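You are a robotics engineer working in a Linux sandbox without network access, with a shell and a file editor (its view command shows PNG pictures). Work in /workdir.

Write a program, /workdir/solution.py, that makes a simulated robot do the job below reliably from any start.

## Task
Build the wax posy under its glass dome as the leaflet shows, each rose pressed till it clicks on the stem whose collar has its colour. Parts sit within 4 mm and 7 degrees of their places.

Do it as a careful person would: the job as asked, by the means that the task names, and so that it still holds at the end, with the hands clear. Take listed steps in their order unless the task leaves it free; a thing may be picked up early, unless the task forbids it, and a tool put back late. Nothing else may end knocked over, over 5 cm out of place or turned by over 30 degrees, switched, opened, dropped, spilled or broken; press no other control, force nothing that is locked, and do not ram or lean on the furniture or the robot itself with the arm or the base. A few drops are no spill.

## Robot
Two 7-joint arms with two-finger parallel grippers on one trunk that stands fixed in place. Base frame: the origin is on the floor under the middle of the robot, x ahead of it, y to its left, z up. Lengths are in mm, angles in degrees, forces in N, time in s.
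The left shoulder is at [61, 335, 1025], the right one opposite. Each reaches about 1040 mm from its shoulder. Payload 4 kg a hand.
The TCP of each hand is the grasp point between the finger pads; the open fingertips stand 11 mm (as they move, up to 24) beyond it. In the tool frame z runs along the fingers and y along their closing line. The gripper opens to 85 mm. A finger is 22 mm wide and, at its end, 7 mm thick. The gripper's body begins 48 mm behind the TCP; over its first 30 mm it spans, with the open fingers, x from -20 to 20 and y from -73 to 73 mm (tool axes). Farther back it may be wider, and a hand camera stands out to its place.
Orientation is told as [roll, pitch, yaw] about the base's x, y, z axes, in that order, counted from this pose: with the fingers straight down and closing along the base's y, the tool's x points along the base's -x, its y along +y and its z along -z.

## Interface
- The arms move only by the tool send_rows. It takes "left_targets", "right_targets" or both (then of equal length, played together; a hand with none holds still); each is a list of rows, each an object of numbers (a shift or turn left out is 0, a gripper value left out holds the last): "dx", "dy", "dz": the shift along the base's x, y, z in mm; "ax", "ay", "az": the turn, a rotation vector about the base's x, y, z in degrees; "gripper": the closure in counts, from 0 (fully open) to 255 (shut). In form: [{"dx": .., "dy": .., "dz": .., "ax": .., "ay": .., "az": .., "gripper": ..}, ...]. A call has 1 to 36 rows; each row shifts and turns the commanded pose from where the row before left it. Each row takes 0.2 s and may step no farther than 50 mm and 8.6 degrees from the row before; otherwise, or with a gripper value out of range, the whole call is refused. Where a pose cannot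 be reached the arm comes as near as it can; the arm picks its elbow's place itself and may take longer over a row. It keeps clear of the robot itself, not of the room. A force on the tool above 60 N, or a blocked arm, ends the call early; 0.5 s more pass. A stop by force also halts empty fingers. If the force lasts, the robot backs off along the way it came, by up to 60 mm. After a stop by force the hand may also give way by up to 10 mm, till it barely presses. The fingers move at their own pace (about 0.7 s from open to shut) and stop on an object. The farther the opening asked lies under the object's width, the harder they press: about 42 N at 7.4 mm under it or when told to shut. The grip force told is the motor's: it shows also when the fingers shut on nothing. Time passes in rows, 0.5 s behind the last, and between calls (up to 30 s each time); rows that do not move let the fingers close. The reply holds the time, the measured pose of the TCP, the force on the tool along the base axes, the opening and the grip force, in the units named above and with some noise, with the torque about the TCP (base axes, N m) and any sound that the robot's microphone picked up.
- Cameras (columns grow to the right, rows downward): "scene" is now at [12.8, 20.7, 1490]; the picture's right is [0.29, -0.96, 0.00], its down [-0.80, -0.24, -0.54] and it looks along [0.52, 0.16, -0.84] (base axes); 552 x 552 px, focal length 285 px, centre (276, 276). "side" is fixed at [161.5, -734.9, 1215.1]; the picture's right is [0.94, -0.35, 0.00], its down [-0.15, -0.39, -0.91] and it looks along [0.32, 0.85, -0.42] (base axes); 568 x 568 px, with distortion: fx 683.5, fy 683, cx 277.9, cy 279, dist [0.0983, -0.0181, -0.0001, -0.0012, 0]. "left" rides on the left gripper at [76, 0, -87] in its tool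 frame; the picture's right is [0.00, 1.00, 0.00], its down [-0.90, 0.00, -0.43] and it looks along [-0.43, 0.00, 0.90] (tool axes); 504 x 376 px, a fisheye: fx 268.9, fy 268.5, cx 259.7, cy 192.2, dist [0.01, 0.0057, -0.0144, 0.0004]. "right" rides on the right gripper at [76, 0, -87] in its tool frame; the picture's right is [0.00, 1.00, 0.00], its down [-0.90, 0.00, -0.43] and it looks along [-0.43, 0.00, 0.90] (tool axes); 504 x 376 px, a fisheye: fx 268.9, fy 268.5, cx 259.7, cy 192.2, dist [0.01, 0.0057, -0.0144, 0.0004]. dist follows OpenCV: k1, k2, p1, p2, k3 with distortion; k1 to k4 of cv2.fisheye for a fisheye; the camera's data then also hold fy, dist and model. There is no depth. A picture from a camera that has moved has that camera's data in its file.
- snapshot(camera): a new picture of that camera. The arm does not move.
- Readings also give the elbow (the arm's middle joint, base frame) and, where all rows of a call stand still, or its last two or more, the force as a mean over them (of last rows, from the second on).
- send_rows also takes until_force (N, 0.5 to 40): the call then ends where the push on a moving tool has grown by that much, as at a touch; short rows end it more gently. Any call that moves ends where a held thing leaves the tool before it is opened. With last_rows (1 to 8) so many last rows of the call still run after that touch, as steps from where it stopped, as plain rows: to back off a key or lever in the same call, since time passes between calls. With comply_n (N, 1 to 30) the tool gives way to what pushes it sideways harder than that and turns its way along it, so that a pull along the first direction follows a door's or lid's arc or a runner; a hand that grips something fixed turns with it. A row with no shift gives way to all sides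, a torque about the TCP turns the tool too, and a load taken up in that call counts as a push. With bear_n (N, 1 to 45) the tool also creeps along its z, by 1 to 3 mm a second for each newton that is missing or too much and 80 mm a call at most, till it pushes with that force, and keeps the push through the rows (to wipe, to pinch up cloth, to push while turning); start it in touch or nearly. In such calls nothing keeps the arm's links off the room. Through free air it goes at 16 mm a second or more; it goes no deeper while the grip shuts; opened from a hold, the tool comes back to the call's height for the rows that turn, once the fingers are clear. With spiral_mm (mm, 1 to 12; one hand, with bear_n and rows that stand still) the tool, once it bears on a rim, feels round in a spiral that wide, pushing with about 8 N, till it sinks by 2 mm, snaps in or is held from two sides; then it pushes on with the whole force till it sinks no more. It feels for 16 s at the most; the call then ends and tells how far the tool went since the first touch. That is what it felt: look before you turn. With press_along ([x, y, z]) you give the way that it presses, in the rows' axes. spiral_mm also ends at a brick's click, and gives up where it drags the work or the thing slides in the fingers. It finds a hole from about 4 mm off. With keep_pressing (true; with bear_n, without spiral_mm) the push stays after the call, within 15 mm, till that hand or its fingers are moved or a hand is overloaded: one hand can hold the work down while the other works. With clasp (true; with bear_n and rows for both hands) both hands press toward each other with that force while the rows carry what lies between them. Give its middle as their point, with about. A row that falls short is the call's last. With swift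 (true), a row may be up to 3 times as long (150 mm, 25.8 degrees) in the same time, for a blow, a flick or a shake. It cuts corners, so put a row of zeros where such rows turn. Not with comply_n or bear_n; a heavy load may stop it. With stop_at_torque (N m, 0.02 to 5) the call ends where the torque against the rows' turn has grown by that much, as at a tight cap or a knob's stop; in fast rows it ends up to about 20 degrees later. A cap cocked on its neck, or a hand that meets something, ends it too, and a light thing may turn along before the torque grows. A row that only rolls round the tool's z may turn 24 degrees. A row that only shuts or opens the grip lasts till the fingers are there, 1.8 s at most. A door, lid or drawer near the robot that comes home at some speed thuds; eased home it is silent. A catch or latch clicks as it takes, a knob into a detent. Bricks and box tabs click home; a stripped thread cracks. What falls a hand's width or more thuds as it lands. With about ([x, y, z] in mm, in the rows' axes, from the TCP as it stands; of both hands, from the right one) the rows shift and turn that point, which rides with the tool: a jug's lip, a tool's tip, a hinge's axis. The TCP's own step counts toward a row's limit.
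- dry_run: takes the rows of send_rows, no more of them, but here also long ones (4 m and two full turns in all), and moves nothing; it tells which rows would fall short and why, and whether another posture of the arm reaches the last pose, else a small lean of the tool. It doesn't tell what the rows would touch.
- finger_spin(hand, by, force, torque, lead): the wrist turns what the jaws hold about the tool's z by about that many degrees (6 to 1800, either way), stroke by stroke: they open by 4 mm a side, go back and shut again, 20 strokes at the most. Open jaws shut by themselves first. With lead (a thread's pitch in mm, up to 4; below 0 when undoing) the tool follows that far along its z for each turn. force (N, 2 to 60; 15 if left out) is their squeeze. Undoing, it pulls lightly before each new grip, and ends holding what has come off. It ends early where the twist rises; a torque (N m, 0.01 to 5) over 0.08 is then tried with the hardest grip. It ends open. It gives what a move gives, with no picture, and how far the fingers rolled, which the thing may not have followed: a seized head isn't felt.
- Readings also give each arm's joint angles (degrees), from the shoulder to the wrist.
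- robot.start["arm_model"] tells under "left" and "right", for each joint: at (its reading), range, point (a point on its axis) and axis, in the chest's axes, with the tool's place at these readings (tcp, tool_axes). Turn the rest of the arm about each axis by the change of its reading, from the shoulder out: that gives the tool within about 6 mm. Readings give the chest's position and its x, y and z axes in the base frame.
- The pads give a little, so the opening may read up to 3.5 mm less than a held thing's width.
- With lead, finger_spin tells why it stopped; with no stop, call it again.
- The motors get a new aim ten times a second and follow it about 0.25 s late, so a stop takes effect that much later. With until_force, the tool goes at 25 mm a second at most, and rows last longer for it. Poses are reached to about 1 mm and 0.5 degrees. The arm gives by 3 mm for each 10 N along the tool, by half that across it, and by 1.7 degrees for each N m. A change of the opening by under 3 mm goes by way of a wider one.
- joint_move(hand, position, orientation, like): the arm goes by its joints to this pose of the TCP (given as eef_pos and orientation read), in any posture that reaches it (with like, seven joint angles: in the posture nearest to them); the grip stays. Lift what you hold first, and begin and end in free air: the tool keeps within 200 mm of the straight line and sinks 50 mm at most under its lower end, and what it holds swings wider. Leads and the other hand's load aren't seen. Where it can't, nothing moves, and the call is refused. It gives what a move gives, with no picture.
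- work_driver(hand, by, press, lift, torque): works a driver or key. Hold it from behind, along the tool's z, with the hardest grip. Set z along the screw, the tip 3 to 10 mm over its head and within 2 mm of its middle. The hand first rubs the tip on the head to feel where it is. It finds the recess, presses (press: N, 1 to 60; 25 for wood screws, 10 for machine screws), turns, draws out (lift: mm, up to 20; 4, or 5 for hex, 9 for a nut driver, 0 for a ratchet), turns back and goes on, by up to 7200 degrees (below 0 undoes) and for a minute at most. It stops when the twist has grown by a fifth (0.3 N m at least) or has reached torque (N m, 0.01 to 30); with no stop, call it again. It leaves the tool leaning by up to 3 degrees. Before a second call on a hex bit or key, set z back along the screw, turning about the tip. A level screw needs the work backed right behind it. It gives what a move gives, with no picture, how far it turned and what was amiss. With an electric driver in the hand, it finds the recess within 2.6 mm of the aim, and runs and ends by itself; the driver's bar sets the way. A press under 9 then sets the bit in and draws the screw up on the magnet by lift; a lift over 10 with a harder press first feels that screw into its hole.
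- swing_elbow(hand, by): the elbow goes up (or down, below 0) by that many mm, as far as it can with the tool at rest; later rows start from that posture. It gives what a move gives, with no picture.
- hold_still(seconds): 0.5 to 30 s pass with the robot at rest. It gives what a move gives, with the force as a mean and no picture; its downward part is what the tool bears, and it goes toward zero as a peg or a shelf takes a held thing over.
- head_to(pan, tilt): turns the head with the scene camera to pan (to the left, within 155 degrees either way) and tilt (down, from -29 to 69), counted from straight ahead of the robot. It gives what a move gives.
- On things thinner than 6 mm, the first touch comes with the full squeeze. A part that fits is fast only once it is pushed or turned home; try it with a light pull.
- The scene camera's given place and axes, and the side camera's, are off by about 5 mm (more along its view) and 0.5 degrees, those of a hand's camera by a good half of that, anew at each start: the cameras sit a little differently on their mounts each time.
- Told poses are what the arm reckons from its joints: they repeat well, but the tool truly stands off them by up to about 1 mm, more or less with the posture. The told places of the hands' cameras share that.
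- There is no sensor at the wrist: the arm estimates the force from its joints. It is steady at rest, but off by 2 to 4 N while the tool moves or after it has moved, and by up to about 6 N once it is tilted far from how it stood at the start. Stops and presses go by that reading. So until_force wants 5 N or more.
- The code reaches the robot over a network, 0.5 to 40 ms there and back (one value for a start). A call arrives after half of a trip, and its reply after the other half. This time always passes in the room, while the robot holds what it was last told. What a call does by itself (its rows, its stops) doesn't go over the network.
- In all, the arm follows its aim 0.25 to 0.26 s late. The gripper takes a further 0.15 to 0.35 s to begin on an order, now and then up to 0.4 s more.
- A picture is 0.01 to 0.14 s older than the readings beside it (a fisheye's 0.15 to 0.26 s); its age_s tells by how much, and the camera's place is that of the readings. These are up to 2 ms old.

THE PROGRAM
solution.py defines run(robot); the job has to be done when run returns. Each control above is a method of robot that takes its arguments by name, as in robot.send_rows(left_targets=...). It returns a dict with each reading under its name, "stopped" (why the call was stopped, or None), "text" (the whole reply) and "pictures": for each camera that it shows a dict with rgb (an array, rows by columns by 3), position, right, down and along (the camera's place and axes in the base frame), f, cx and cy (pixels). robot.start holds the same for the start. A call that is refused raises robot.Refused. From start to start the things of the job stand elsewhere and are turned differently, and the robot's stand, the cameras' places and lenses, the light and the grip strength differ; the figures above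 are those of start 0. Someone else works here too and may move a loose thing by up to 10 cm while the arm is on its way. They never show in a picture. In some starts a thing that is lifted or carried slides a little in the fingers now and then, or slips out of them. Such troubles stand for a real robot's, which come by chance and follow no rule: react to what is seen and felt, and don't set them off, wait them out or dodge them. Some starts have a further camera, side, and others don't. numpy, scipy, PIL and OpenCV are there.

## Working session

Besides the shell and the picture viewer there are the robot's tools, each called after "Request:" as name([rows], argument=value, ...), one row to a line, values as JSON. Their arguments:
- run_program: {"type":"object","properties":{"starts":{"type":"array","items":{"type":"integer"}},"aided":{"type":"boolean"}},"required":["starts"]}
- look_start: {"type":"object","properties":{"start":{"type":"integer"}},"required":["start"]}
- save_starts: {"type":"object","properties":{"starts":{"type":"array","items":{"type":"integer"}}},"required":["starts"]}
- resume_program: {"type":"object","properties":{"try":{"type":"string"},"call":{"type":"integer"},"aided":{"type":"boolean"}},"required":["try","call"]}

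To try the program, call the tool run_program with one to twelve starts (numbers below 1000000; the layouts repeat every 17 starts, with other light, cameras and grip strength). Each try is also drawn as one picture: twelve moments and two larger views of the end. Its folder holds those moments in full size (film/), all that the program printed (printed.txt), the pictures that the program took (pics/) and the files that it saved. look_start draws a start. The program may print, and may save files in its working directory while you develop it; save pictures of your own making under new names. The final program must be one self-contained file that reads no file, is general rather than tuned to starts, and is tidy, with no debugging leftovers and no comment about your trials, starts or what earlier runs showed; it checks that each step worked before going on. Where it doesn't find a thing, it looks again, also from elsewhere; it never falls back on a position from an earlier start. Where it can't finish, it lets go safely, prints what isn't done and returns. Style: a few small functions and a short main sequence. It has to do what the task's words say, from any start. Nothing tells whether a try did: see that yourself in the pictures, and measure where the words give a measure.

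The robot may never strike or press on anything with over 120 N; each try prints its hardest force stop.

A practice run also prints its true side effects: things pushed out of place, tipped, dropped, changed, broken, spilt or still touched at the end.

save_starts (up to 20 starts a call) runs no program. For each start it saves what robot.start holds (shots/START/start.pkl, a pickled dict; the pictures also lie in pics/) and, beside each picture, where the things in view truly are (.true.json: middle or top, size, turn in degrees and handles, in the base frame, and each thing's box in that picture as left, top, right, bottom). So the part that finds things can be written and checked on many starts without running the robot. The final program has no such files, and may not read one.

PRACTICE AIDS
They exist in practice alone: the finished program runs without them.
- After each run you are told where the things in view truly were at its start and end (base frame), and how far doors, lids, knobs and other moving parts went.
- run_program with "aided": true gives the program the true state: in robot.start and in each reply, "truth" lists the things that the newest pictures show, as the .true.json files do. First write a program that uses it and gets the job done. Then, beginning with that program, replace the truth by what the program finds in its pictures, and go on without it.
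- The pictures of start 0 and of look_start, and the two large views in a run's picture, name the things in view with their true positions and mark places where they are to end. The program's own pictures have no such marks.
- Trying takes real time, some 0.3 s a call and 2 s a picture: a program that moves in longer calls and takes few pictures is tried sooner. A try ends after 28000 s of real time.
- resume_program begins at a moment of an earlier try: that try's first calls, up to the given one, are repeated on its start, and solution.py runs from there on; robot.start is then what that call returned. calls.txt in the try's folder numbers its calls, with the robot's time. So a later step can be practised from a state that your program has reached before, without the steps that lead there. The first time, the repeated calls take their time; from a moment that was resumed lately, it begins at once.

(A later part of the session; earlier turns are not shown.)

```bash
cd /workdir && wc -l src/*.py dev/hook.py && cat src/10_geometry.py src/15_shapes.py src/30_arm.py
```

```text
   90 src/10_geometry.py
   95 src/15_shapes.py
  201 src/20_vision.py
  112 src/30_arm.py
  218 src/40_scene.py
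   98 src/45_map.py
  182 src/50_plan.py
  336 src/60_job.py
   78 dev/hook.py
 1410 total
"""Builds the wax posy: holder, leaves, stems, roses and dome, in the leaflet's order.

Lengths are in mm, angles in degrees, poses are 4x4 matrices in the base frame.
"""
from collections import namedtuple
from functools import cache
from heapq import merge
from itertools import islice, product
from operator import itemgetter

import cv2
import numpy as np
from scipy.spatial.transform import Rotation
from scipy.stats import siegelslopes

# ---------------------------------------------------------------- the kit, as the leaflet shows it

# For each colour: the stem's length and the heading of its socket seen from above (None is the middle one).
STEMS = {'yellow': (42, 240), 'red': (55, 120), 'pink': (68, 0), 'white': (97, None)}
SLOTS = (60, 180, 300)
SOCKET_CIRCLE, SLOT_CIRCLE = 29.1, 32.1
WAX = {'yellow': 'yellow', 'red': 'rosy', 'pink': 'rosy', 'white': 'white'}

# ---------------------------------------------------------------- geometry

UP = np.array([0., 0., 1.])
FINGERS_DOWN = np.diag([-1., 1., -1.])


def rot(x=0., y=0., z=0.):
    return cv2.Rodrigues(np.radians([x, y, z]))[0]


def rotvec(R):
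    return Rotation.from_matrix(R).as_rotvec(degrees=True)


def pose(R=np.eye(3), p=(0, 0, 0)):
    T = np.eye(4)
    T[:3, :3], T[:3, 3] = R, p
    return T


def inverse(T):
    return pose(T[:3, :3].T, -T[:3, :3].T @ T[:3, 3])


def moved(T, shift):
    return pose(T[:3, :3], T[:3, 3] + shift)


def apply(T, points):
    return np.asarray(points, float) @ T[:3, :3].T + T[:3, 3]


def unit(v):
    return v / (np.linalg.norm(v, axis=-1, keepdims=True) + 1e-12)


def angle(a, b):
    return np.degrees(np.arccos(np.clip(unit(a) @ unit(b), -1, 1)))


def heading(v):
    return np.degrees(np.arctan2(v[1], v[0]))


def toward(degrees):
    return np.array([np.cos(np.radians(degrees)), np.sin(np.radians(degrees)), 0.])


def wrap(degrees, period=360):
    return (degrees + period / 2) % period - period / 2


def swing(a, b):
    """The shortest rotation that takes direction a to direction b."""
    axis = np.cross(a, b)
    return rot(*(unit(axis) if np.linalg.norm(axis) > 1e-9 else np.array([1., 0, 0])) * angle(a, b))


def hand_turn(yaw, pitch=0.):
    """Orientation of a hand; a positive pitch leans it away from its camera."""
    return rot(z=yaw) @ rot(y=pitch) @ FINGERS_DOWN


def best_first(matches):
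    return sorted(matches, key=lambda match: -match[0])


# ---------------------------------------------------------------- shapes
# A shape is a list of convex pieces. A part's origin is the middle of its foot and z is its upright axis.

Piece = namedtuple('Piece', 'colour corners rough', defaults=[1])


def box(x, y, z):
    return np.array([(a, b, c) for a in x for b in y for c in z], float)


def lathe(*profile, count=48):
    """Points on circles given as (radius, height)."""
    circle = np.array([toward(a) for a in np.linspace(0, 360, count, endpoint=False)])
    return np.vstack([radius * circle + z * UP for radius, z in profile])


def mirrored(points, axis):
    return points * (1 - 2 * np.eye(3)[axis])


def fingertip(opening):
    return np.sqrt(57.5 ** 2 - (opening / 2 - 5.6) ** 2) - 33


def finger_boxes(opening):
    """Lower and upper corners, in the tool's frame, of boxes that hold the fingers, their links and the palm."""
    y, z = opening / 2, fingertip(opening)
    one = np.array([[(-11, y, z - 38), (11, y + 7, z)], [(-8, y + 7, z - 38), (8, y + 14, z - 6)],
                    [(-19.5, y + 2, z - 66), (19.5, y + 32, z - 33)],
                    [(-19.5, min(y, 12), -100), (19.5, 60 + 0.15 * opening, z - 50)]])
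    return np.vstack([one, np.sort(mirrored(one, 1), axis=1), [[(-20, -38, -100), (20, 38, -46)]]])


PAD_EDGE = np.array([(11, 0, z) for z in np.linspace(-37.7, -10, 6)] + [(0, 0, 0)]
                    + [(5.6, 0, -5.4) + 5.4 * toward(a)[[0, 2, 1]] for a in range(0, 91, 15)])
PAD_FACE = np.vstack([PAD_EDGE, mirrored(PAD_EDGE, 0)])


def pad_shape(view):
    """The dark rubber and the light edge of both finger pads."""
    at = np.array([0, view.opening / 2 + 0.15, fingertip(view.opening)])
    one = [Piece('rubber', np.vstack([PAD_FACE, PAD_FACE + [0, 1.35, 0]]) + at),
           Piece('steel', box([11], [1.35, 6.6], [-37.7, -18]) + at)]
    return one + [Piece(piece.colour, mirrored(piece.corners, 1)) for piece in one]


def holder_shape(seated):
    shape = [Piece('green', lathe((46, 5 * seated), (46, 5), count=72)),
             Piece('green', lathe((8, 5), (8, 32), count=24)), Piece('hole', lathe((2.6, 29.9), count=24))]
    for turn in (0, 120, 240):
        socket, slot = SOCKET_CIRCLE * toward(turn), pose(rot(z=turn + 60), SLOT_CIRCLE * toward(turn + 60))
        shape += [Piece('green', lathe((6.3, 5), (6.3, 19.2), count=24) + socket),
                  Piece('hole', lathe((2.6, 17.9), count=24) + socket),
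                  Piece('green', apply(slot, box([-5.9, 5.9], [-9.5, 9.5], [5, 16.7]))),
                  Piece('hole', apply(slot, box([-3.5, 3.5], [-7.4, 7.4], [17])))]
    return shape


def leaf_shape():
    """The blade bends toward +y."""
    edge = np.array([(8.4, -0.6, 22), (10.1, -0.3, 26), (11.5, 1.1, 30), (11.8, 2.9, 34), (10.9, 5.2, 38),
                     (8.7, 7.9, 41.5), (5.5, 11.2, 44.5), (0, 14.9, 47.4)])
    rib = edge * [0, 1, 1] - edge[:, :1] * [0, 0.25, 0]
    return [Piece('green', box([-6, 6], [-2.1, 2.1], [0, 13])),
            Piece('green', box([-7.6, 7.6], [-2.7, 2.7], [12.7, 22.3])),
            Piece('green', np.vstack([edge, mirrored(edge, 0), rib]))]


def stem_shape(colour, length, sunk=0):
    shape = [Piece('shaft', lathe((1.8, 0), (2.4, 1), (2.4, length - 17), count=16)),
             Piece(WAX[colour], lathe((2.4, -18.8), (4.9, -14.8), (4.9, -8), count=24) + length * UP),
             Piece('shaft', lathe((2.4, length - 8), (2.4, length - 1), (1.8, length), count=16))]
    return shape + [Piece('cover', lathe((7, 0), (7, sunk), count=16))] * (sunk > 0)


def rose_shape(colour):
    return [Piece('green', lathe((5.8, 0), (7.7, 10), count=24)),
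            Piece(WAX[colour], lathe((7.7, 10), (15, 15), (17.9, 20), (19.3, 25), (17.6, 29), (9, 33.5)), 3)]


def rest_shape(width, length, upright, places):
    return [Piece('wood', box([-width / 2, width / 2], [-length / 2, length / 2], [7, 10])),
            *(Piece('cover', upright + [x, y, 0]) for x, y in places)]


REST_SHAPES = [rest_shape(109, 109, lathe((2, 18), count=6), [(x, y) for x in (-35, 35) for y in (-35, 35)]),
               rest_shape(38, 159, lathe((6.3, 24), count=12), [(0, y) for y in (-60, -20, 20, 60)]),
               rest_shape(38, 139, box([-6, 6], [-9.5, 9.5], [21]), [(0, y) for y in (-48, 0, 48)])]
BASE_SHAPE = [Piece('walnut', lathe((71.7, 2.2), (71.7, 9), (63.5, 18), (52, 27), count=96))]
DOME_SHAPE = [Piece('yellow', lathe((10.7, 171), (10.7, 181.5), (8.5, 183.5), count=24)),
              Piece('yellow', lathe((11.9, 159), (6, 162), count=24)),
              Piece('gilt', lathe((58.7, 1), (58.7, 6), count=72)), Piece('within gilt', lathe((54.5, 3.5), count=72)),
              Piece('glass', lathe((58, 0), (58, 125), (45, 148), (20, 160), count=36))]


# ---------------------------------------------------------------- arms

class Mishap(Exception):
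    """A step did not go as planned."""


class Arm:
    """One arm. A hand's course is [x, y, z, yaw, lean x, lean y], with the yaw unwrapped as the wrist turns."""

    def __init__(self, robot, side):
        self.robot, self.side = robot, side
        self.sign = 1 if side == 'left' else -1
        self.shoulder = np.array([61., 335. * self.sign, 1025.])
        self.parking = pose(hand_turn(90 * self.sign), [390, 510 * self.sign, 1000])
        self.mount, self.table_colour = np.eye(4), None
        self.part, self.hold, self.held_at, self.heard = None, None, 0, ''
        self.read(robot.start)

    def read(self, reply):
        turn = Rotation.from_euler('xyz', reply[self.side + '_orientation'], degrees=True).as_matrix()
        self.pose = pose(turn @ FINGERS_DOWN, reply[self.side + '_eef_pos'])
        self.opening = reply[self.side + '_opening']
        self.joints, self.elbow = reply[self.side + '_joint angles'], reply[self.side + '_elbow']
        self.heard += str(reply.get('heard', ''))

    def span(self, T):
        """From the shoulder to the wrist."""
        return T[:3, 3] - 310 * T[:3, 2] - self.shoulder

    def top_elbow(self, T):
        way, length = unit(self.span(T)), np.linalg.norm(self.span(T))
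        along = (421 ** 2 - 314 ** 2 + length ** 2) / (2 * length)
        return self.shoulder + along * way + np.sqrt(max(0, 421 ** 2 - along ** 2)) * unit(UP - way[2] * way)

    def strain(self, T):
        """How near a pose brings the arm to its limits, or to flipping its wrist or shoulder; over 1 is too near."""
        span, upper_arm = self.span(T), self.top_elbow(T) - self.shoulder
        roll = self.course(T)[3] - heading(span) - 180 * self.sign
        least_bend = angle(span, T[:3, 2]) - angle(span, span - upper_arm)
        return max(abs(np.linalg.norm(span) - 495) / 222, abs(roll) / 165, angle(span - upper_arm, T[:3, 2]) / 116,
                   1.2 - least_bend / 60, 1.2 - upper_arm[:2] @ unit(span[:2]) / 200)

    def course(self, T, near=None):
        lean = swing(UP, -T[:3, 2])
        yaw = heading((lean.T @ T[:3, :3] @ FINGERS_DOWN)[:, 0])
        near = heading(self.span(T)) + 180 * self.sign if near is None else near
        return np.r_[T[:3, 3], near + wrap(yaw - near), rotvec(lean)[:2]]

    def path(self, start, targets, step, turn, least=1):
        """Poses on straight lines through the targets, turning the way that the wrist allows."""
        roll = self.joints[6] / 2 if start is self.pose else 0
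        here, poses = self.course(start, heading(self.span(start)) + (180 - roll) * self.sign), []
        for target in targets:
            there = self.course(target, here[3] if abs(wrap(self.course(target)[3] - here[3])) < 10 else None)
            count = np.ceil(max(least, np.linalg.norm((there - here)[:3]) / step, np.linalg.norm((there - here)[3:]) / turn))
            poses += [pose(rot(*c[4:]) @ rot(z=c[3]) @ FINGERS_DOWN, c[:3]) for c in np.linspace(here, there, int(count) + 1)[1:]]
            here = there
        return poses

    def rows(self, poses):
        changes = [np.r_[b[:3, 3] - a[:3, 3], rotvec(b[:3, :3] @ a[:3, :3].T)] for a, b in zip([self.pose] + poses, poses)]
        return [dict(zip(('dx', 'dy', 'dz', 'ax', 'ay', 'az'), map(float, change))) for change in changes]

    def reaches(self, targets):
        try:
            reply = self.robot.dry_run(**{self.side + '_targets': self.rows(self.path(self.pose, targets, 300, 40))})
        except self.robot.Refused:
            return False
        return 'every row is in reach' in reply['text']

    def send(self, rows, **guard):
        for i in range(0, len(rows), 36):
            reply = self.robot.send_rows(**{self.side + '_targets': rows[i:i + 36]}, **guard)
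            self.read(reply)
            if reply['stopped']:
                raise Mishap(f'the {self.side} arm was stopped: {reply["stopped"]}')
            if self.part and self.opening < max(2, self.held_at - 5):
                raise Mishap(f'the {self.part.name} is no longer held')

    def go(self, *targets, step=40, **guard):
        for target in targets:
            self.send(self.rows(self.path(self.pose, [target], step, step / 5)), **guard)
            if np.linalg.norm(self.pose[:3, 3] - target[:3, 3]) > 9 or np.linalg.norm(rotvec(self.pose[:3, :3].T @ target[:3, :3])) > 4:
                raise Mishap(f'the {self.side} arm fell short')

    def grip(self, opening):
        self.send([{'gripper': float(np.clip(255 * (1 - opening / 85), 0, 255))}])

    def rise(self, height):
        self.send(self.rows(self.path(self.pose, [moved(self.pose, max(0, height) * UP)], 20, 5)))

    def unwind(self):
        """If the wrist or the shoulder has flipped over, goes by the joints to the parking place."""
        _, shoulder, upper_arm, _, forearm, wrist, _ = self.joints
        if min(shoulder + 5, wrist, 120 - abs(upper_arm), 140 - abs(forearm)) < 0:
            self.rise(1010 - self.pose[2, 3])
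            try:
                self.read(self.robot.joint_move(hand=self.side, position=list(self.parking[:3, 3]),
                                                orientation=[0, 0, 90 * self.sign], like=[-28, 14, 0, 101, 0, 65, 118]))
            except self.robot.Refused:
                print(f'The {self.side} arm goes on in an awkward posture.')

    def raise_elbow(self):
        sag = self.top_elbow(self.pose)[2] - self.elbow[2]
        if sag > 40:
            self.read(self.robot.swing_elbow(hand=self.side, by=float(sag)))

    def look(self):
        self.send([{}] * 2)
        return View(self, self.robot.snapshot(camera=self.side)['pictures'][self.side])
```

```bash
cd /workdir && cat src/60_job.py
```

```text
# ---------------------------------------------------------------- looking round

class World:
    def __init__(self, robot):
        self.arms = [Arm(robot, 'left'), Arm(robot, 'right')]
        self.busy = self.table = None
        self.base, leaves = Base(), []
        holder = Holder(self.base)
        leaves += [Leaf(holder, leaves) for _ in SLOTS]
        stems = [Stem(holder, colour) for colour in STEMS]
        self.steps = [[holder], leaves, *([part] for part in stems + [*map(Rose, stems, STEMS), Dome(self.base)])]
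        self.parts = [self.base] + sum(self.steps, [])


def travel(world, arm, goal):
    load = apply(arm.hold, arm.part.corners) if arm.part else NOTHING
    way, _ = Room(world, arm.part).route(arm, arm.pose, goal, arm.opening, load)
    arm.go(*way, step=25 if arm.part else 40)
    arm.raise_elbow()


def use(world, arm):
    """Clears the air over the table for this arm, or of both arms."""
    if world.busy:
        world.busy.unwind()
    if world.busy not in (None, arm):
        if world.table:
            travel(world, world.busy, world.busy.parking)
        else:
            world.busy.rise(1000 - world.busy.pose[2, 3])
            world.busy.go(world.busy.parking)
            world.busy.raise_elbow()
    world.busy = arm


def look_from(world, arm, spot, pitch=0, opening=85):
    """A picture from over the table, with the camera as nearly on the robot's side as the wrist allows."""
    use(world, arm)
    yaw = heading(arm.span(pose(hand_turn(0, pitch), spot))) + 25 * arm.sign
    goal = pose(hand_turn(yaw if yaw * arm.sign > 0 else 0, pitch), spot)
    if world.table:
        travel(world, arm, Room(world).spacious(arm, goal))
    else:
        arm.go(goal)
    arm.grip(opening)
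    return arm.look()


def find_base(world):
    for y in (50, 250, -100):
        views = [look_from(world, world.arms[0], [350, y, 1050], -10)]
        found = best_first(match for height in range(640, 860, 20)
                           for match in recognise(world.base, views, height, lambda spots: spots[:, 0] < 800, Base.rests))
        if found and found[0].score > world.base.least:
            return found[0].pose
    raise Mishap('the base is nowhere to be seen')


def sweep(world, back):
    """Pictures of the whole kit from both hands, with the fingers opened differently in each."""
    views = []
    for arm, offsets in zip(world.arms, ((325, 275, 155, 105), (25, -25, -125, -175, -275, -325))):
        for i, (offset, opening) in enumerate(zip(offsets, (85, 60, 40, 25, 10, 85))):
            steep = i % 4 in (0, 3)
            spot = world.base.pose[:3, 3] + [-back - 20 * steep, offset, 260]
            views.append(look_from(world, arm, spot, 0 if steep else -20, opening))
    return views


def find(world, part, views, rests, near=lambda spots: True):
    """Notes where the views show the part, leaving out the places of the other parts of its colour."""
    def allowed(spots):
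        free = world.table.holds(spots) & near(spots)
        for other in world.parts:
            if other.pose is not None and other.colour == part.colour:
                free &= np.linalg.norm(spots - apply(other.pose, other.mark), axis=1) > 20
        return free

    part.pose = None
    for match in recognise(part, views, world.table.height, allowed, rests):
        if match.score > part.least and allowed(apply(match.pose, [part.mark]))[0]:
            part.score, part.pose = match.score, match.pose
            part.doubtful = not match.usual or match.pose[2, 2] < 0.9 and match.score < 0.87
            return


def survey(world):
    """Finds every loose part; looks again from other places while one is missing."""
    if world.table is None:
        for arm in (*world.arms, None):
            use(world, arm)
        world.base.pose = find_base(world)
    loose, views = [part for part in world.parts[1:] if not part.done], []
    for back in (50, 130, 10):
        views += sweep(world, back)
        if world.table is None:
            for arm in world.arms:
                calibrate(arm, [view for view in views if view.arm is arm])
            for reach in (16, 8):
                world.base.pose = fit(BASE_SHAPE, world.base.pose, views, [9, 9, 9, 0, 0, 0], reach=reach)[0]
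        world.table = Table(views, world.base.pose)
        for part in loose:
            part.pose = None
        for part in loose:
            find(world, part, views, part.rests)
            if part.pose is None:
                find(world, part, views, part.rests + part.odd_rests)
        world.table.add_strangers(world.parts)
        if all(part.pose is not None for part in loose):
            return


def inspect(world, part):
    """Looks for the part from three sides, close over the place where it was last seen."""
    mark = apply(part.pose, part.mark)
    arm = min(world.arms, key=lambda arm: abs(arm.shoulder[1] - mark[1]) - 200 * (arm is world.busy))
    views = [look_from(world, arm, np.maximum(mark + offset, [290, -999, 0]))
             for offset in ([-30, 65, 105], [-90, 0, 105], [-30, -65, 105])]
    find(world, part, views, part.rests + part.odd_rests, lambda spots: np.linalg.norm(spots - mark, axis=1) < 150)
    part.doubtful = False


# ---------------------------------------------------------------- taking a part

def choose(world, parts):
    """The best way to take one of these parts that the arm can really go."""
    for direct in (True, False):
        ways = merge(*(plans(world, part, direct) for part in parts), key=lambda way: way[0].cost)
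        for plan, waypoints in islice(ways, 25):
            use(world, plan.arm)
            if plan.arm.reaches(waypoints):
                return plan
    raise Mishap(f'there is no way to take the {parts[0].name}')


def still_there(part, view):
    """Measures the part once more, unless the hand hides it; tells whether it lies as it was thought to."""
    if view.sees(apply(part.pose, part.corners)).mean() < 0.5:
        return True
    score, T, _ = settle(part, part.pose, [view])
    if score > 0.75 * part.score:
        part.pose = T
    return score > 0.75 * part.score


def take(world, plan):
    """Looks at the part twice on the way down and grips it; tells whether it is held."""
    arm, part = plan.arm, plan.part
    local, part.doubtful = inverse(part.pose) @ plan.hand, True
    arm.grip(min(arm.opening, plan.opening))
    travel(world, arm, moved(plan.hand, 70 * UP))
    arm.grip(plan.opening)
    for height, guard in ((30, {}), (0, {'until_force': 15})):
        if not still_there(part, arm.look()):
            return False
        if np.linalg.norm((part.pose @ local - plan.hand)[:3, 3]) > 5:
            part.doubtful = False
            return False
        arm.go(moved(part.pose @ local, height * UP), step=15, **guard)
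    hold = inverse(arm.pose) @ part.pose
    arm.grip(0)
    if abs(arm.opening - part.width) < 3.5 or not plan.direct and arm.opening > 3:
        arm.part, arm.hold, arm.held_at, part.pose = part, hold, arm.opening, None
    else:
        let_go(arm, plan.opening, 70)
    return arm.part is part


def let_go(arm, opening, rise):
    arm.part = None
    arm.grip(opening)
    arm.rise(rise)


# ---------------------------------------------------------------- putting it in its seat

PROBES = ((0, 0), (0, 0), (2, 0), (-2, 0), (0, 2), (0, -2), (3.5, 0), (-3.5, 0))


def measure_hold(arm, view):
    """Corrects how the part sits between the fingers, where it may have slid or turned."""
    part = arm.part
    pivot = pose(p=apply(arm.hold, part.grip))
    step = 260 / np.linalg.norm(part.corners - part.grip, axis=1).max()
    fits = []
    for n in range(-4, 5):
        guess = pivot @ pose(rot(y=n * step)) @ inverse(pivot) @ arm.hold
        T, share = fit(part.held_shape, guess, [view], part.slack, pivot, in_hand=True)
        fits.append((share - 0.015 * abs(n), T))
    share, T = best_first(fits)[0]
    if share > 0.45:
        arm.hold = T


def has_slid(arm, view):
    part = arm.part
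    grip = apply(arm.hold, part.grip)
    T, share = fit(part.seated_shape, arm.hold, [view], part.slack, pose(p=grip), in_hand=True)
    return share > 0.3 and np.linalg.norm(apply(T, part.grip) - grip) > 2


def aim(arm, number):
    """Measures the hold from high up, against the table, and the seat from close by; returns the hand's goal."""
    part = arm.part
    for height in part.hovers:
        for _ in range(3):
            arm.go(moved(part.seats()[number] @ inverse(arm.hold), height * UP), step=20)
            view, before = arm.look(), arm.hold
            if not part.support.refresh([view]):
                raise Mishap(f'the {part.support.name} is not where it was')
            if height == part.hovers[0] or isinstance(part, Dome):
                measure_hold(arm, view)
            if angle(before[:3, 2], arm.hold[:3, 2]) < 3:
                break
    return part.seats()[number] @ inverse(arm.hold)


def feel_down(arm, part, hand):
    """Lowers the hand in small steps until it is held up or the part clicks; returns how far over its goal it stays."""
    arm.heard, level = '', arm.pose[2, 3]
    while level > hand[2, 3] - part.press and arm.pose[2, 3] - level < part.give and 'snap' not in arm.heard:
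        arm.send([{'dz': -2.5}])
        level -= 2.5
    reached = arm.pose[2, 3]
    arm.send([{'dz': 0.8 * max(0, reached - level)}])
    return reached - hand[2, 3]


def insert(arm, hand):
    """Tells whether the part went home. A rose that is on its stem but has not clicked is let settle and pressed again."""
    part = arm.part
    arm.go(moved(hand, (part.depth + 9) * UP), moved(hand, (part.depth + 3) * UP), step=20)
    entered = feel_down(arm, part, hand) < part.depth - 4.5
    for _ in range(2):
        if entered and part.press and 'snap' not in arm.heard:
            arm.grip(part.width + 9)
            arm.go(moved(hand, 2 * UP))
            arm.grip(0)
            feel_down(arm, part, hand)
    return 'snap' in arm.heard if part.press else entered and not has_slid(arm, arm.look())


def put(world, arm):
    """Carries the held part to its seat, sets it in and checks that it stands there."""
    use(world, arm)
    part, room = arm.part, Room(world)
    for _, number, hand in seatings(room, arm, part, arm.hold, arm.pose)[:6]:
        way, _ = room.route(arm, arm.pose, moved(hand, part.hovers[0] * UP), arm.opening, apply(arm.hold, part.corners))
        if arm.reaches(way + [hand]):
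            break
    else:
        raise Mishap(f'the {part.name} cannot be brought to its seat')
    travel(world, arm, way[-1])
    for probe in PROBES:
        hand = aim(arm, number)
        if insert(arm, moved(hand, rot(z=heading(hand[:3, 0])) @ [*probe, 0])):
            break
        arm.rise(part.depth + 10)
    else:
        raise Mishap(f'the {part.name} does not go in')
    part.pose = seat = part.seats()[number]
    let_go(arm, part.width + 9, 40)
    views = [arm.look()]
    part.done = (part.refresh(views) and presence(part, part.pose, views) > 0.3
                 and np.linalg.norm(apply(part.pose, part.mark) - apply(seat, part.mark)) < 8)
    if not part.done:
        raise Mishap(f'the {part.name} is not in its seat')


def lay_down(world, arm):
    """Lays the held part on a free spot of the table."""
    use(world, arm)
    part, room = arm.part, Room(world)
    for hand in islice(lay_downs(world, room, arm, part, arm.hold, arm.pose), 12):
        way, strain = room.route(arm, arm.pose, moved(hand, 25 * UP), arm.opening, apply(arm.hold, part.corners))
        if strain < 1.1 and arm.reaches(way + [hand]):
            travel(world, arm, way[-1])
            feel_down(arm, part, moved(hand, part.press * UP))
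            break
    part.pose = arm.pose @ arm.hold
    let_go(arm, arm.opening + 12, 70)


# ---------------------------------------------------------------- the job

def recover(world):
    """Frees the hand after a mishap and looks round again."""
    arm = world.busy
    if arm.part and arm.opening > arm.held_at - 5:
        lay_down(world, arm)
    else:
        let_go(arm, arm.opening + 5, 40)
    survey(world)


def install_one(world, parts):
    for part in parts:
        if part.pose is not None and part.doubtful:
            inspect(world, part)
    found = [part for part in parts if part.pose is not None]
    if not found:
        raise Mishap(f'the {parts[0].name} is not found')
    plan = choose(world, found)
    if take(world, plan):
        (put if plan.direct else lay_down)(world, plan.arm)
    else:
        plan.part.failures.append(plan.hand)


def install(world, parts):
    """Brings these parts to their seats, starting over after each mishap; tells whether all are there."""
    confused = False
    for _ in range(10 * len(parts)):
        try:
            if confused:
                recover(world)
            confused = False
            install_one(world, [part for part in parts if not part.done])
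        except Mishap as mishap:
            print(f'Starting over, as {mishap}.')
            confused = True
        if all(part.done for part in parts):
            return True
    return False


def run(robot):
    world = World(robot)
    try:
        survey(world)
        all(install(world, parts) for parts in world.steps)
        use(world, None)
    except Mishap as mishap:
        print(f'Giving up, as {mishap}.')
    missing = [part.name for part in world.parts[1:] if not part.done]
    print('Not done: ' + ', '.join(missing) if missing else 'The posy stands under its dome.')
```

```bash
cd /workdir && cat src/50_plan.py src/45_map.py
```

```text
# ---------------------------------------------------------------- planning

MARGINS = ((2, 0.8), (4, 3), (10, 8))    # sideways and upward: for the fingers, their links and the rest of the arm
NOTHING = np.zeros((0, 3))


def shell(low, high, step):
    points = box(*(np.linspace(a, b, round((b - a) / step) + 2) for a, b in zip(low, high)))
    return points[((points == low) | (points == high)).any(1)]


@cache
def hand_points(opening):
    """Points on the hand and the wrist, in the tool's frame, and for each the margin that it needs."""
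    boxes = finger_boxes(opening)
    pad = np.vstack([PAD_FACE + [0, opening / 2 + y, fingertip(opening)] for y in (0, 3.3, 6.6)])
    fingers = np.vstack([pad, mirrored(pad, 1), shell(*boxes[1], 5), shell(*boxes[5], 5)])
    links = np.vstack([shell(*boxes[i], 9) for i in (2, 3, 6, 7, 8)])
    rest = np.vstack([lathe(*((38 if z > -150 else 50, z) for z in range(-78, -380, -14)), count=18),
                      shell((-56, -38, -122), (-30, 38, -79), 14), shell((37, -46, -160), (72, 46, -135), 14),
                      shell((38, -13, -113), (96, 13, -80), 14)])
    return np.vstack([fingers, links, rest]), np.repeat([0, 1, 2], [len(fingers), len(links), len(rest)])


class Room:
    """The height of everything but the part that is being handled."""

    def __init__(self, world, without=None):
        relief = world.table.relief.copy()
        for part in world.parts:
            if part is not without and part.pose is not None:
                emboss(relief, part.shape, part.pose)
        self.relief = relief
        self.grown = np.array([cv2.dilate(relief, disc(aside)) + up for aside, up in MARGINS])

    def gap(self, arm, T, *openings, load=None):
        """How far the arm could sink from this pose. With a load, given as points, all margins are wide."""
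        points, levels = map(np.concatenate, zip(*(hand_points(round(opening)) for opening in openings)))
        wrist = arm.shoulder + arm.span(T)
        forearm = np.linspace(wrist, (wrist + arm.top_elbow(T)) / 2 - 40 * UP, 6)[:, None] + lathe((45, -35), (0, -55), count=8)
        points = np.vstack([apply(T, points if load is None else np.vstack([points, load])), *forearm])
        levels = np.r_[levels, [2] * (len(points) - len(levels))] if load is None else 2
        return (points[:, 2] - self.grown[(levels, *cells(points))]).min()

    def spacious(self, arm, T):
        """The nearest pose within easy reach at which the open hand has room."""
        options = [moved(T, [ahead, 0, 0]) for ahead in range(-120, 100, 20)]
        options = [moved(option, max(0, 5 - self.gap(arm, option, 85, load=NOTHING)) * UP) for option in options]
        return min(options, key=lambda option: np.linalg.norm(option - T) + 2000 * max(0, arm.strain(option) - 0.95))

    def route(self, arm, start, goal, opening, load=NOTHING):
        """Waypoints up, across and down to the goal, as low as is safe, and the highest strain on the way."""
        def gap(T):
            close = min(np.linalg.norm((T - end)[:2, 3]) for end in (start, goal)) < 15
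            return self.gap(arm, T, opening, load=None if close else load)

        ways, z = [], max(start[2, 3], goal[2, 3])
        first, last = (moved(T, (z - T[2, 3]) * UP) for T in (start, goal))
        middle = arm.path(start, [last], 1e9, 1e9, least=2)[0]
        middle = moved(middle, [100, 0, z - middle[2, 3]])
        leave, come = moved(first, [-100, 0, 0]), moved(last, [-100, 0, 0])
        for via in ([], [come], [leave], [middle], [leave, come]):
            way = [first, *via, last]
            across = [T for T in arm.path(start, way, 12, 3) if T[2, 3] > z - 0.01]
            rise = np.clip(4 - min(map(gap, across)), 0, 300)
            strain = max(arm.strain(moved(T, rise * UP)) for T in across[::-3]) + (rise == 300)
            score = -rise - 30 * len(via) - 2000 * max(0, strain - 1)
            ways.append((score, [moved(T, rise * UP) for T in way] + [goal], strain))
            if score > -90:
                break
        return best_first(ways)[0][1:]


def direct_grasps(part, T):
    """Cost, pose and opening of hands that hold the part, lying at T, in a way that suits its seat."""
    upright = T[2, 2] > 0.9
    for side in range(0, 360, 15) if upright and len(part.spins) > 1 else (90, -90):
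        for rank, lean in enumerate(part.leans):
            R = T[:3, :3] @ hand_turn(side, -lean)
            for extra, pad in [(0, (0, 0, -part.bite)), (1, (-4.6, 0, -6))][:1 if upright else 2]:
                if R[2, 2] < -0.47 and (upright or R[2, 2] > -0.9):
                    hand = pose(R, apply(T, part.grip) - R @ (pad + fingertip(part.width) * UP))
                    for room in (13, 8):
                        yield min(rank, 3) + rank / 4 + extra + 3 * (room < 10), hand, part.width + room


def rough_grasps(part):
    """The same for hands that pinch it anywhere, just well enough to lay it down elsewhere."""
    for yaw, pitch, roll in product(range(0, 360, 15), (0, 15, -15, 30, -30, 45, -45), (0, 10, -10)):
        R = hand_turn(yaw, pitch) @ rot(x=roll)
        for rank, along in enumerate(part.pinches):
            centre = apply(part.pose, part.grip + along * UP)
            local = (apply(part.pose, part.corners) - centre) @ R
            local = local[abs(local[:, 0]) < 11]
            low, high = local[:, 1].min(), local[:, 1].max()
            left, right = (local[abs(local[:, 1] - side) < 1.5].mean(0) for side in (low, high))
            skew = np.degrees(np.arcsin(abs(R[:, 1] @ part.pose[:3, 2])))
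            pad = [-4.6 * np.sign(pitch), -(low + high) / 2, fingertip(high - low) - 6]
            hand = pose(R, centre - R @ pad)
            hand[2, 3] += min(left @ R[2], right @ R[2])
            for room in (12, 7) if high - low < 60 else ():
                yield skew / 8 + abs(pitch) / 20 + abs(roll) / 4 + rank + 3 * (room < 10), hand, high - low + room


def seatings(room, arm, part, hold, start):
    """Numbers of the seats that the arm can serve with the part held like this, and the hand there; the best first."""
    options = []
    for number, seat in enumerate(part.seats()):
        hand = seat @ inverse(hold)
        strain = max(arm.strain(hand), arm.strain(moved(hand, part.hovers[0] * UP)))
        gap = room.gap(arm, hand, part.width, part.width + 9) if strain < 1 else -1
        if gap > 0:
            turn = abs(arm.course(hand)[3] - arm.course(start)[3])
            outside = hand[:2, 0] @ (seat[:2, 3] - part.support.pose[:2, 3]) / SOCKET_CIRCLE
            options.append((-4 * strain ** 4 - turn / 120 - outside + min(gap, 6) / 2, number, hand))
    return best_first(options)


def clearance(mask):
    return CELL * cv2.distanceTransform(np.uint8(mask), cv2.DIST_L2, 5)


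def lay_downs(world, room, arm, part, hold, start):
    """Hands that lay the part on a free spot from which it can be taken to its seat; the best first."""
    floor = world.table.height
    lying = min((part.resting(tilt, 0, UP, floor) @ pose(rot(z=spin)) for tilt, under in part.rests if not under
                 for spin in part.spins), key=lambda T: (T @ inverse(hold))[2, 2])
    back = -(lying @ inverse(hold))[:3, 2]
    held = rot(*rotvec(swing(back, UP)) * max(0, 1 - 50 / max(50, angle(back, UP)))) @ lying[:3, :3]
    onward = [(other, inverse(lying) @ hand, opening) for cost, hand, opening in direct_grasps(part, lying)
              if opening > part.width + 10 for other in world.arms]
    onward = [(other, hand, opening) for other, hand, opening in onward[:24]
              if seatings(room, other, part, inverse(hand), other.pose)]
    free, airy = clearance(world.table.bare & (room.relief <= floor + 1)), clearance(room.relief < floor + 50)
    size, options = np.ptp(part.corners[:, 0]) / 2 + 30, []
    for spot in GRID[::15, ::15][free[::15, ::15] > size]:
        ease = min(free[cells(spot)], size + 20) / 10 + min(airy[cells(spot)], 160) / 40
        options += [(ease - np.linalg.norm((spot - start[:3, 3])[:2]) / 150, spot, turn) for turn in range(0, 360, 30)]
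    for _, spot, turn in best_first(options)[:900]:
        hand = part.placed(rot(z=turn) @ held, spot, floor + 1) @ inverse(hold)
        T = part.placed(rot(z=turn) @ lying[:3, :3], spot, floor + 3)
        if arm.strain(hand) < 0.92 and any(
                other.strain(T @ grasp) < 0.88 and room.gap(other, T @ grasp, opening + 14) > 0
                for other, grasp, opening in onward):
            gap = room.gap(arm, hand, part.width, part.width + 25)
            if gap > -6:
                yield moved(hand, max(0, -gap) * UP)


Plan = namedtuple('Plan', 'cost arm part hand opening direct')


def fitting(world, room, part, grasps):
    """Those of the grasps for which there is room, raised a little where the fingers need it."""
    for (cost, hand, opening), arm in product(grasps, world.arms):
        strain = arm.strain(hand)
        rise = max(0, -room.gap(arm, hand, opening, min(opening - 7, part.width))) if strain < 1 else 99
        if rise < 4:
            turn = abs(arm.course(hand)[3] - arm.course(arm.pose)[3])
            failures = sum(np.linalg.norm((hand - other) * [20, 20, 20, 1]) < 10 for other in part.failures)
            cost += 4 * strain ** 4 + turn / 200 + 1.5 * (arm is not world.busy) + rise ** 2 / 2 + 3 * failures
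            yield cost, arm, moved(hand, rise * UP), opening


def plans(world, part, direct):
    """Ways to take the part, roughly the best first, for which there is also a way to put it down."""
    room = Room(world, part)
    grasps = sorted(direct_grasps(part, part.pose) if direct else rough_grasps(part), key=itemgetter(0))
    for first in range(0, len(grasps), 600):
        for cost, arm, hand, opening in sorted(fitting(world, room, part, grasps[first:first + 600]), key=itemgetter(0))[:30]:
            hold = inverse(hand) @ part.pose
            if direct:
                goals = [goal for *_, goal in seatings(room, arm, part, hold, hand)]
            else:
                goals = lay_downs(world, room, arm, part, hold, hand)
            for goal in islice(goals, 2):
                there, strain = room.route(arm, arm.pose, moved(hand, 70 * UP), opening)
                onward, more = room.route(arm, hand, moved(goal, 45 * UP), part.width, apply(hold, part.corners))
                if max(strain, more) < 1.1:
                    yield Plan(cost, arm, part, hand, opening, direct), there + [hand] + onward + [goal]


# ---------------------------------------------------------------- the table and what stands on it

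CELL = 2
GRID = np.dstack(np.meshgrid(np.arange(100., 1000, CELL), np.arange(-600., 800, CELL), [0.], indexing='ij'))[..., :3]


def disc(radius):
    return cv2.getStructuringElement(cv2.MORPH_ELLIPSE, (2 * round(radius / CELL) + 1,) * 2)


def opened(mask, radius):
    return cv2.morphologyEx(np.uint8(mask), cv2.MORPH_OPEN, disc(radius))


def cells(points):
    index = np.clip(np.round((points[..., :2] - GRID[0, 0, :2]) / CELL), 0, np.array(GRID.shape[:2]) - 1).astype(int)
    return index[..., 0], index[..., 1]


def blobs(mask):
    """The connected areas of a mask, the largest first."""
    _, labels, stats, _ = cv2.connectedComponentsWithStats(np.uint8(mask))
    return [labels == i for i in 1 + np.argsort(-stats[1:, cv2.CC_STAT_AREA])]


def from_above(views, colour, z):
    """For each cell of the grid, how many views show that colour there at that height, and how many see it."""
    shown, seen = 0, 0
    for view in views:
        pixels = view.pixels(GRID + z * UP)
        free = view.sample(view.free, pixels) > 0.9
        shown, seen = shown + free * view.sample(view.masks[colour], pixels), seen + free
    return shown, seen


def emboss(relief, shape, T):
    """Raises a map of heights to the top of a shape."""
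    layer = np.zeros_like(relief)
    slices = []
    for piece in shape:
        corners = apply(T, piece.corners)
        slices += [(level, corners[corners[:, 2] > level - 1]) for level in np.unique(np.ceil(corners[:, 2]))]
    for level, corners in best_first(slices)[::-1]:
        cv2.fillConvexPoly(layer, cv2.convexHull(np.int32(np.c_[cells(corners)[::-1]])), float(level))
    np.maximum(relief, layer, out=relief)


def find_rest(blob, views, height):
    """Shape and pose of the wooden rest that best explains an area of the map."""
    corners = cv2.boxPoints(cv2.minAreaRect(np.float32(GRID[blob, :2])))
    short, long = sorted((corners[1] - corners[0], corners[2] - corners[1]), key=np.linalg.norm)
    guess = pose(rot(z=heading(long) + 90), [*corners.mean(0), height])
    near = sorted(views, key=lambda view: np.linalg.norm(view.eye[:3, 3] - guess[:3, 3]))[:4]
    fits = [(shape, *fit(shape[:1], guess @ pose(p=[0, slide, 0]), near, [4, 8, 1, 0, 0, 3]))
            for shape in (REST_SHAPES[:1] if np.linalg.norm(short) > 70 else REST_SHAPES[1:]) for slide in (-12, 0, 12)]
    return best_first((share + overlap(shape[:1], T, near), shape, T) for shape, T, share in fits)[0][1:]


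def find_leaflet(blob):
    """For each cell, how far it lies behind the foot of the leaflet whose shadow in the map is the blob."""
    columns = np.flatnonzero(blob.any(0))
    y, front = GRID[0, columns, 1], GRID[blob[:, columns].argmax(0), 0, 0]
    slope, start = siegelslopes(front, y)
    behind = GRID[..., 0] - start - slope * GRID[..., 1] + 2
    ends = GRID[blob & (abs(behind - 60) < 30), 1]
    return np.where(abs(GRID[..., 1] - (ends.min() + ends.max()) / 2) < np.ptp(ends) / 2 + 4, behind, -1)


class Table:
    """Maps of what stays put: the table's top, the rests, the leaflet, the wall and other people's things."""

    def __init__(self, views, base):
        self.height = base[2, 3]
        self.bare = blobs(opened(from_above(views, 'table', self.height)[0] > 0.9, 4))[0]
        top = cv2.fillConvexPoly(np.zeros_like(self.bare, np.uint8), cv2.convexHull(cv2.findNonZero(np.uint8(self.bare))), 1)
        shown, seen = from_above(views, 'wood', self.height + 9)
        wood = cv2.morphologyEx(opened((shown > 0.45 * seen + 0.5) * top, 3), cv2.MORPH_CLOSE, np.ones((1, 21)))
        self.taken = (top > 0) & ~self.bare & (wood == 0) & (np.linalg.norm((GRID - base[:3, 3])[..., :2], axis=2) > 80)
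        behind = find_leaflet(blobs(opened(self.taken, 25))[0])
        self.taken &= behind < 0
        self.top = (cv2.dilate(top, disc(14)) > 0) & (behind < 10)
        self.relief = np.float32(self.height + np.clip(behind / np.tan(np.radians(21)), 0, 300))
        self.relief[GRID[..., 0] > GRID[top > 0, 0].max() - 6] = 2000
        for blob in blobs(wood):
            if blob.sum() * CELL ** 2 > 2500:
                emboss(self.relief, *find_rest(blob, views, self.height))

    def holds(self, points):
        return self.top[cells(points)]

    def add_strangers(self, parts):
        """Whatever large thing is no part of the kit is given a wide berth."""
        for part in parts:
            if part.pose is not None:
                self.taken &= np.linalg.norm((GRID - part.pose[:3, 3])[..., :2], axis=2) > 50 + np.ptp(part.corners[:, 0]) / 2
        self.relief = np.maximum(self.relief, opened(self.taken, 16) * np.float32(self.height + 140))
```

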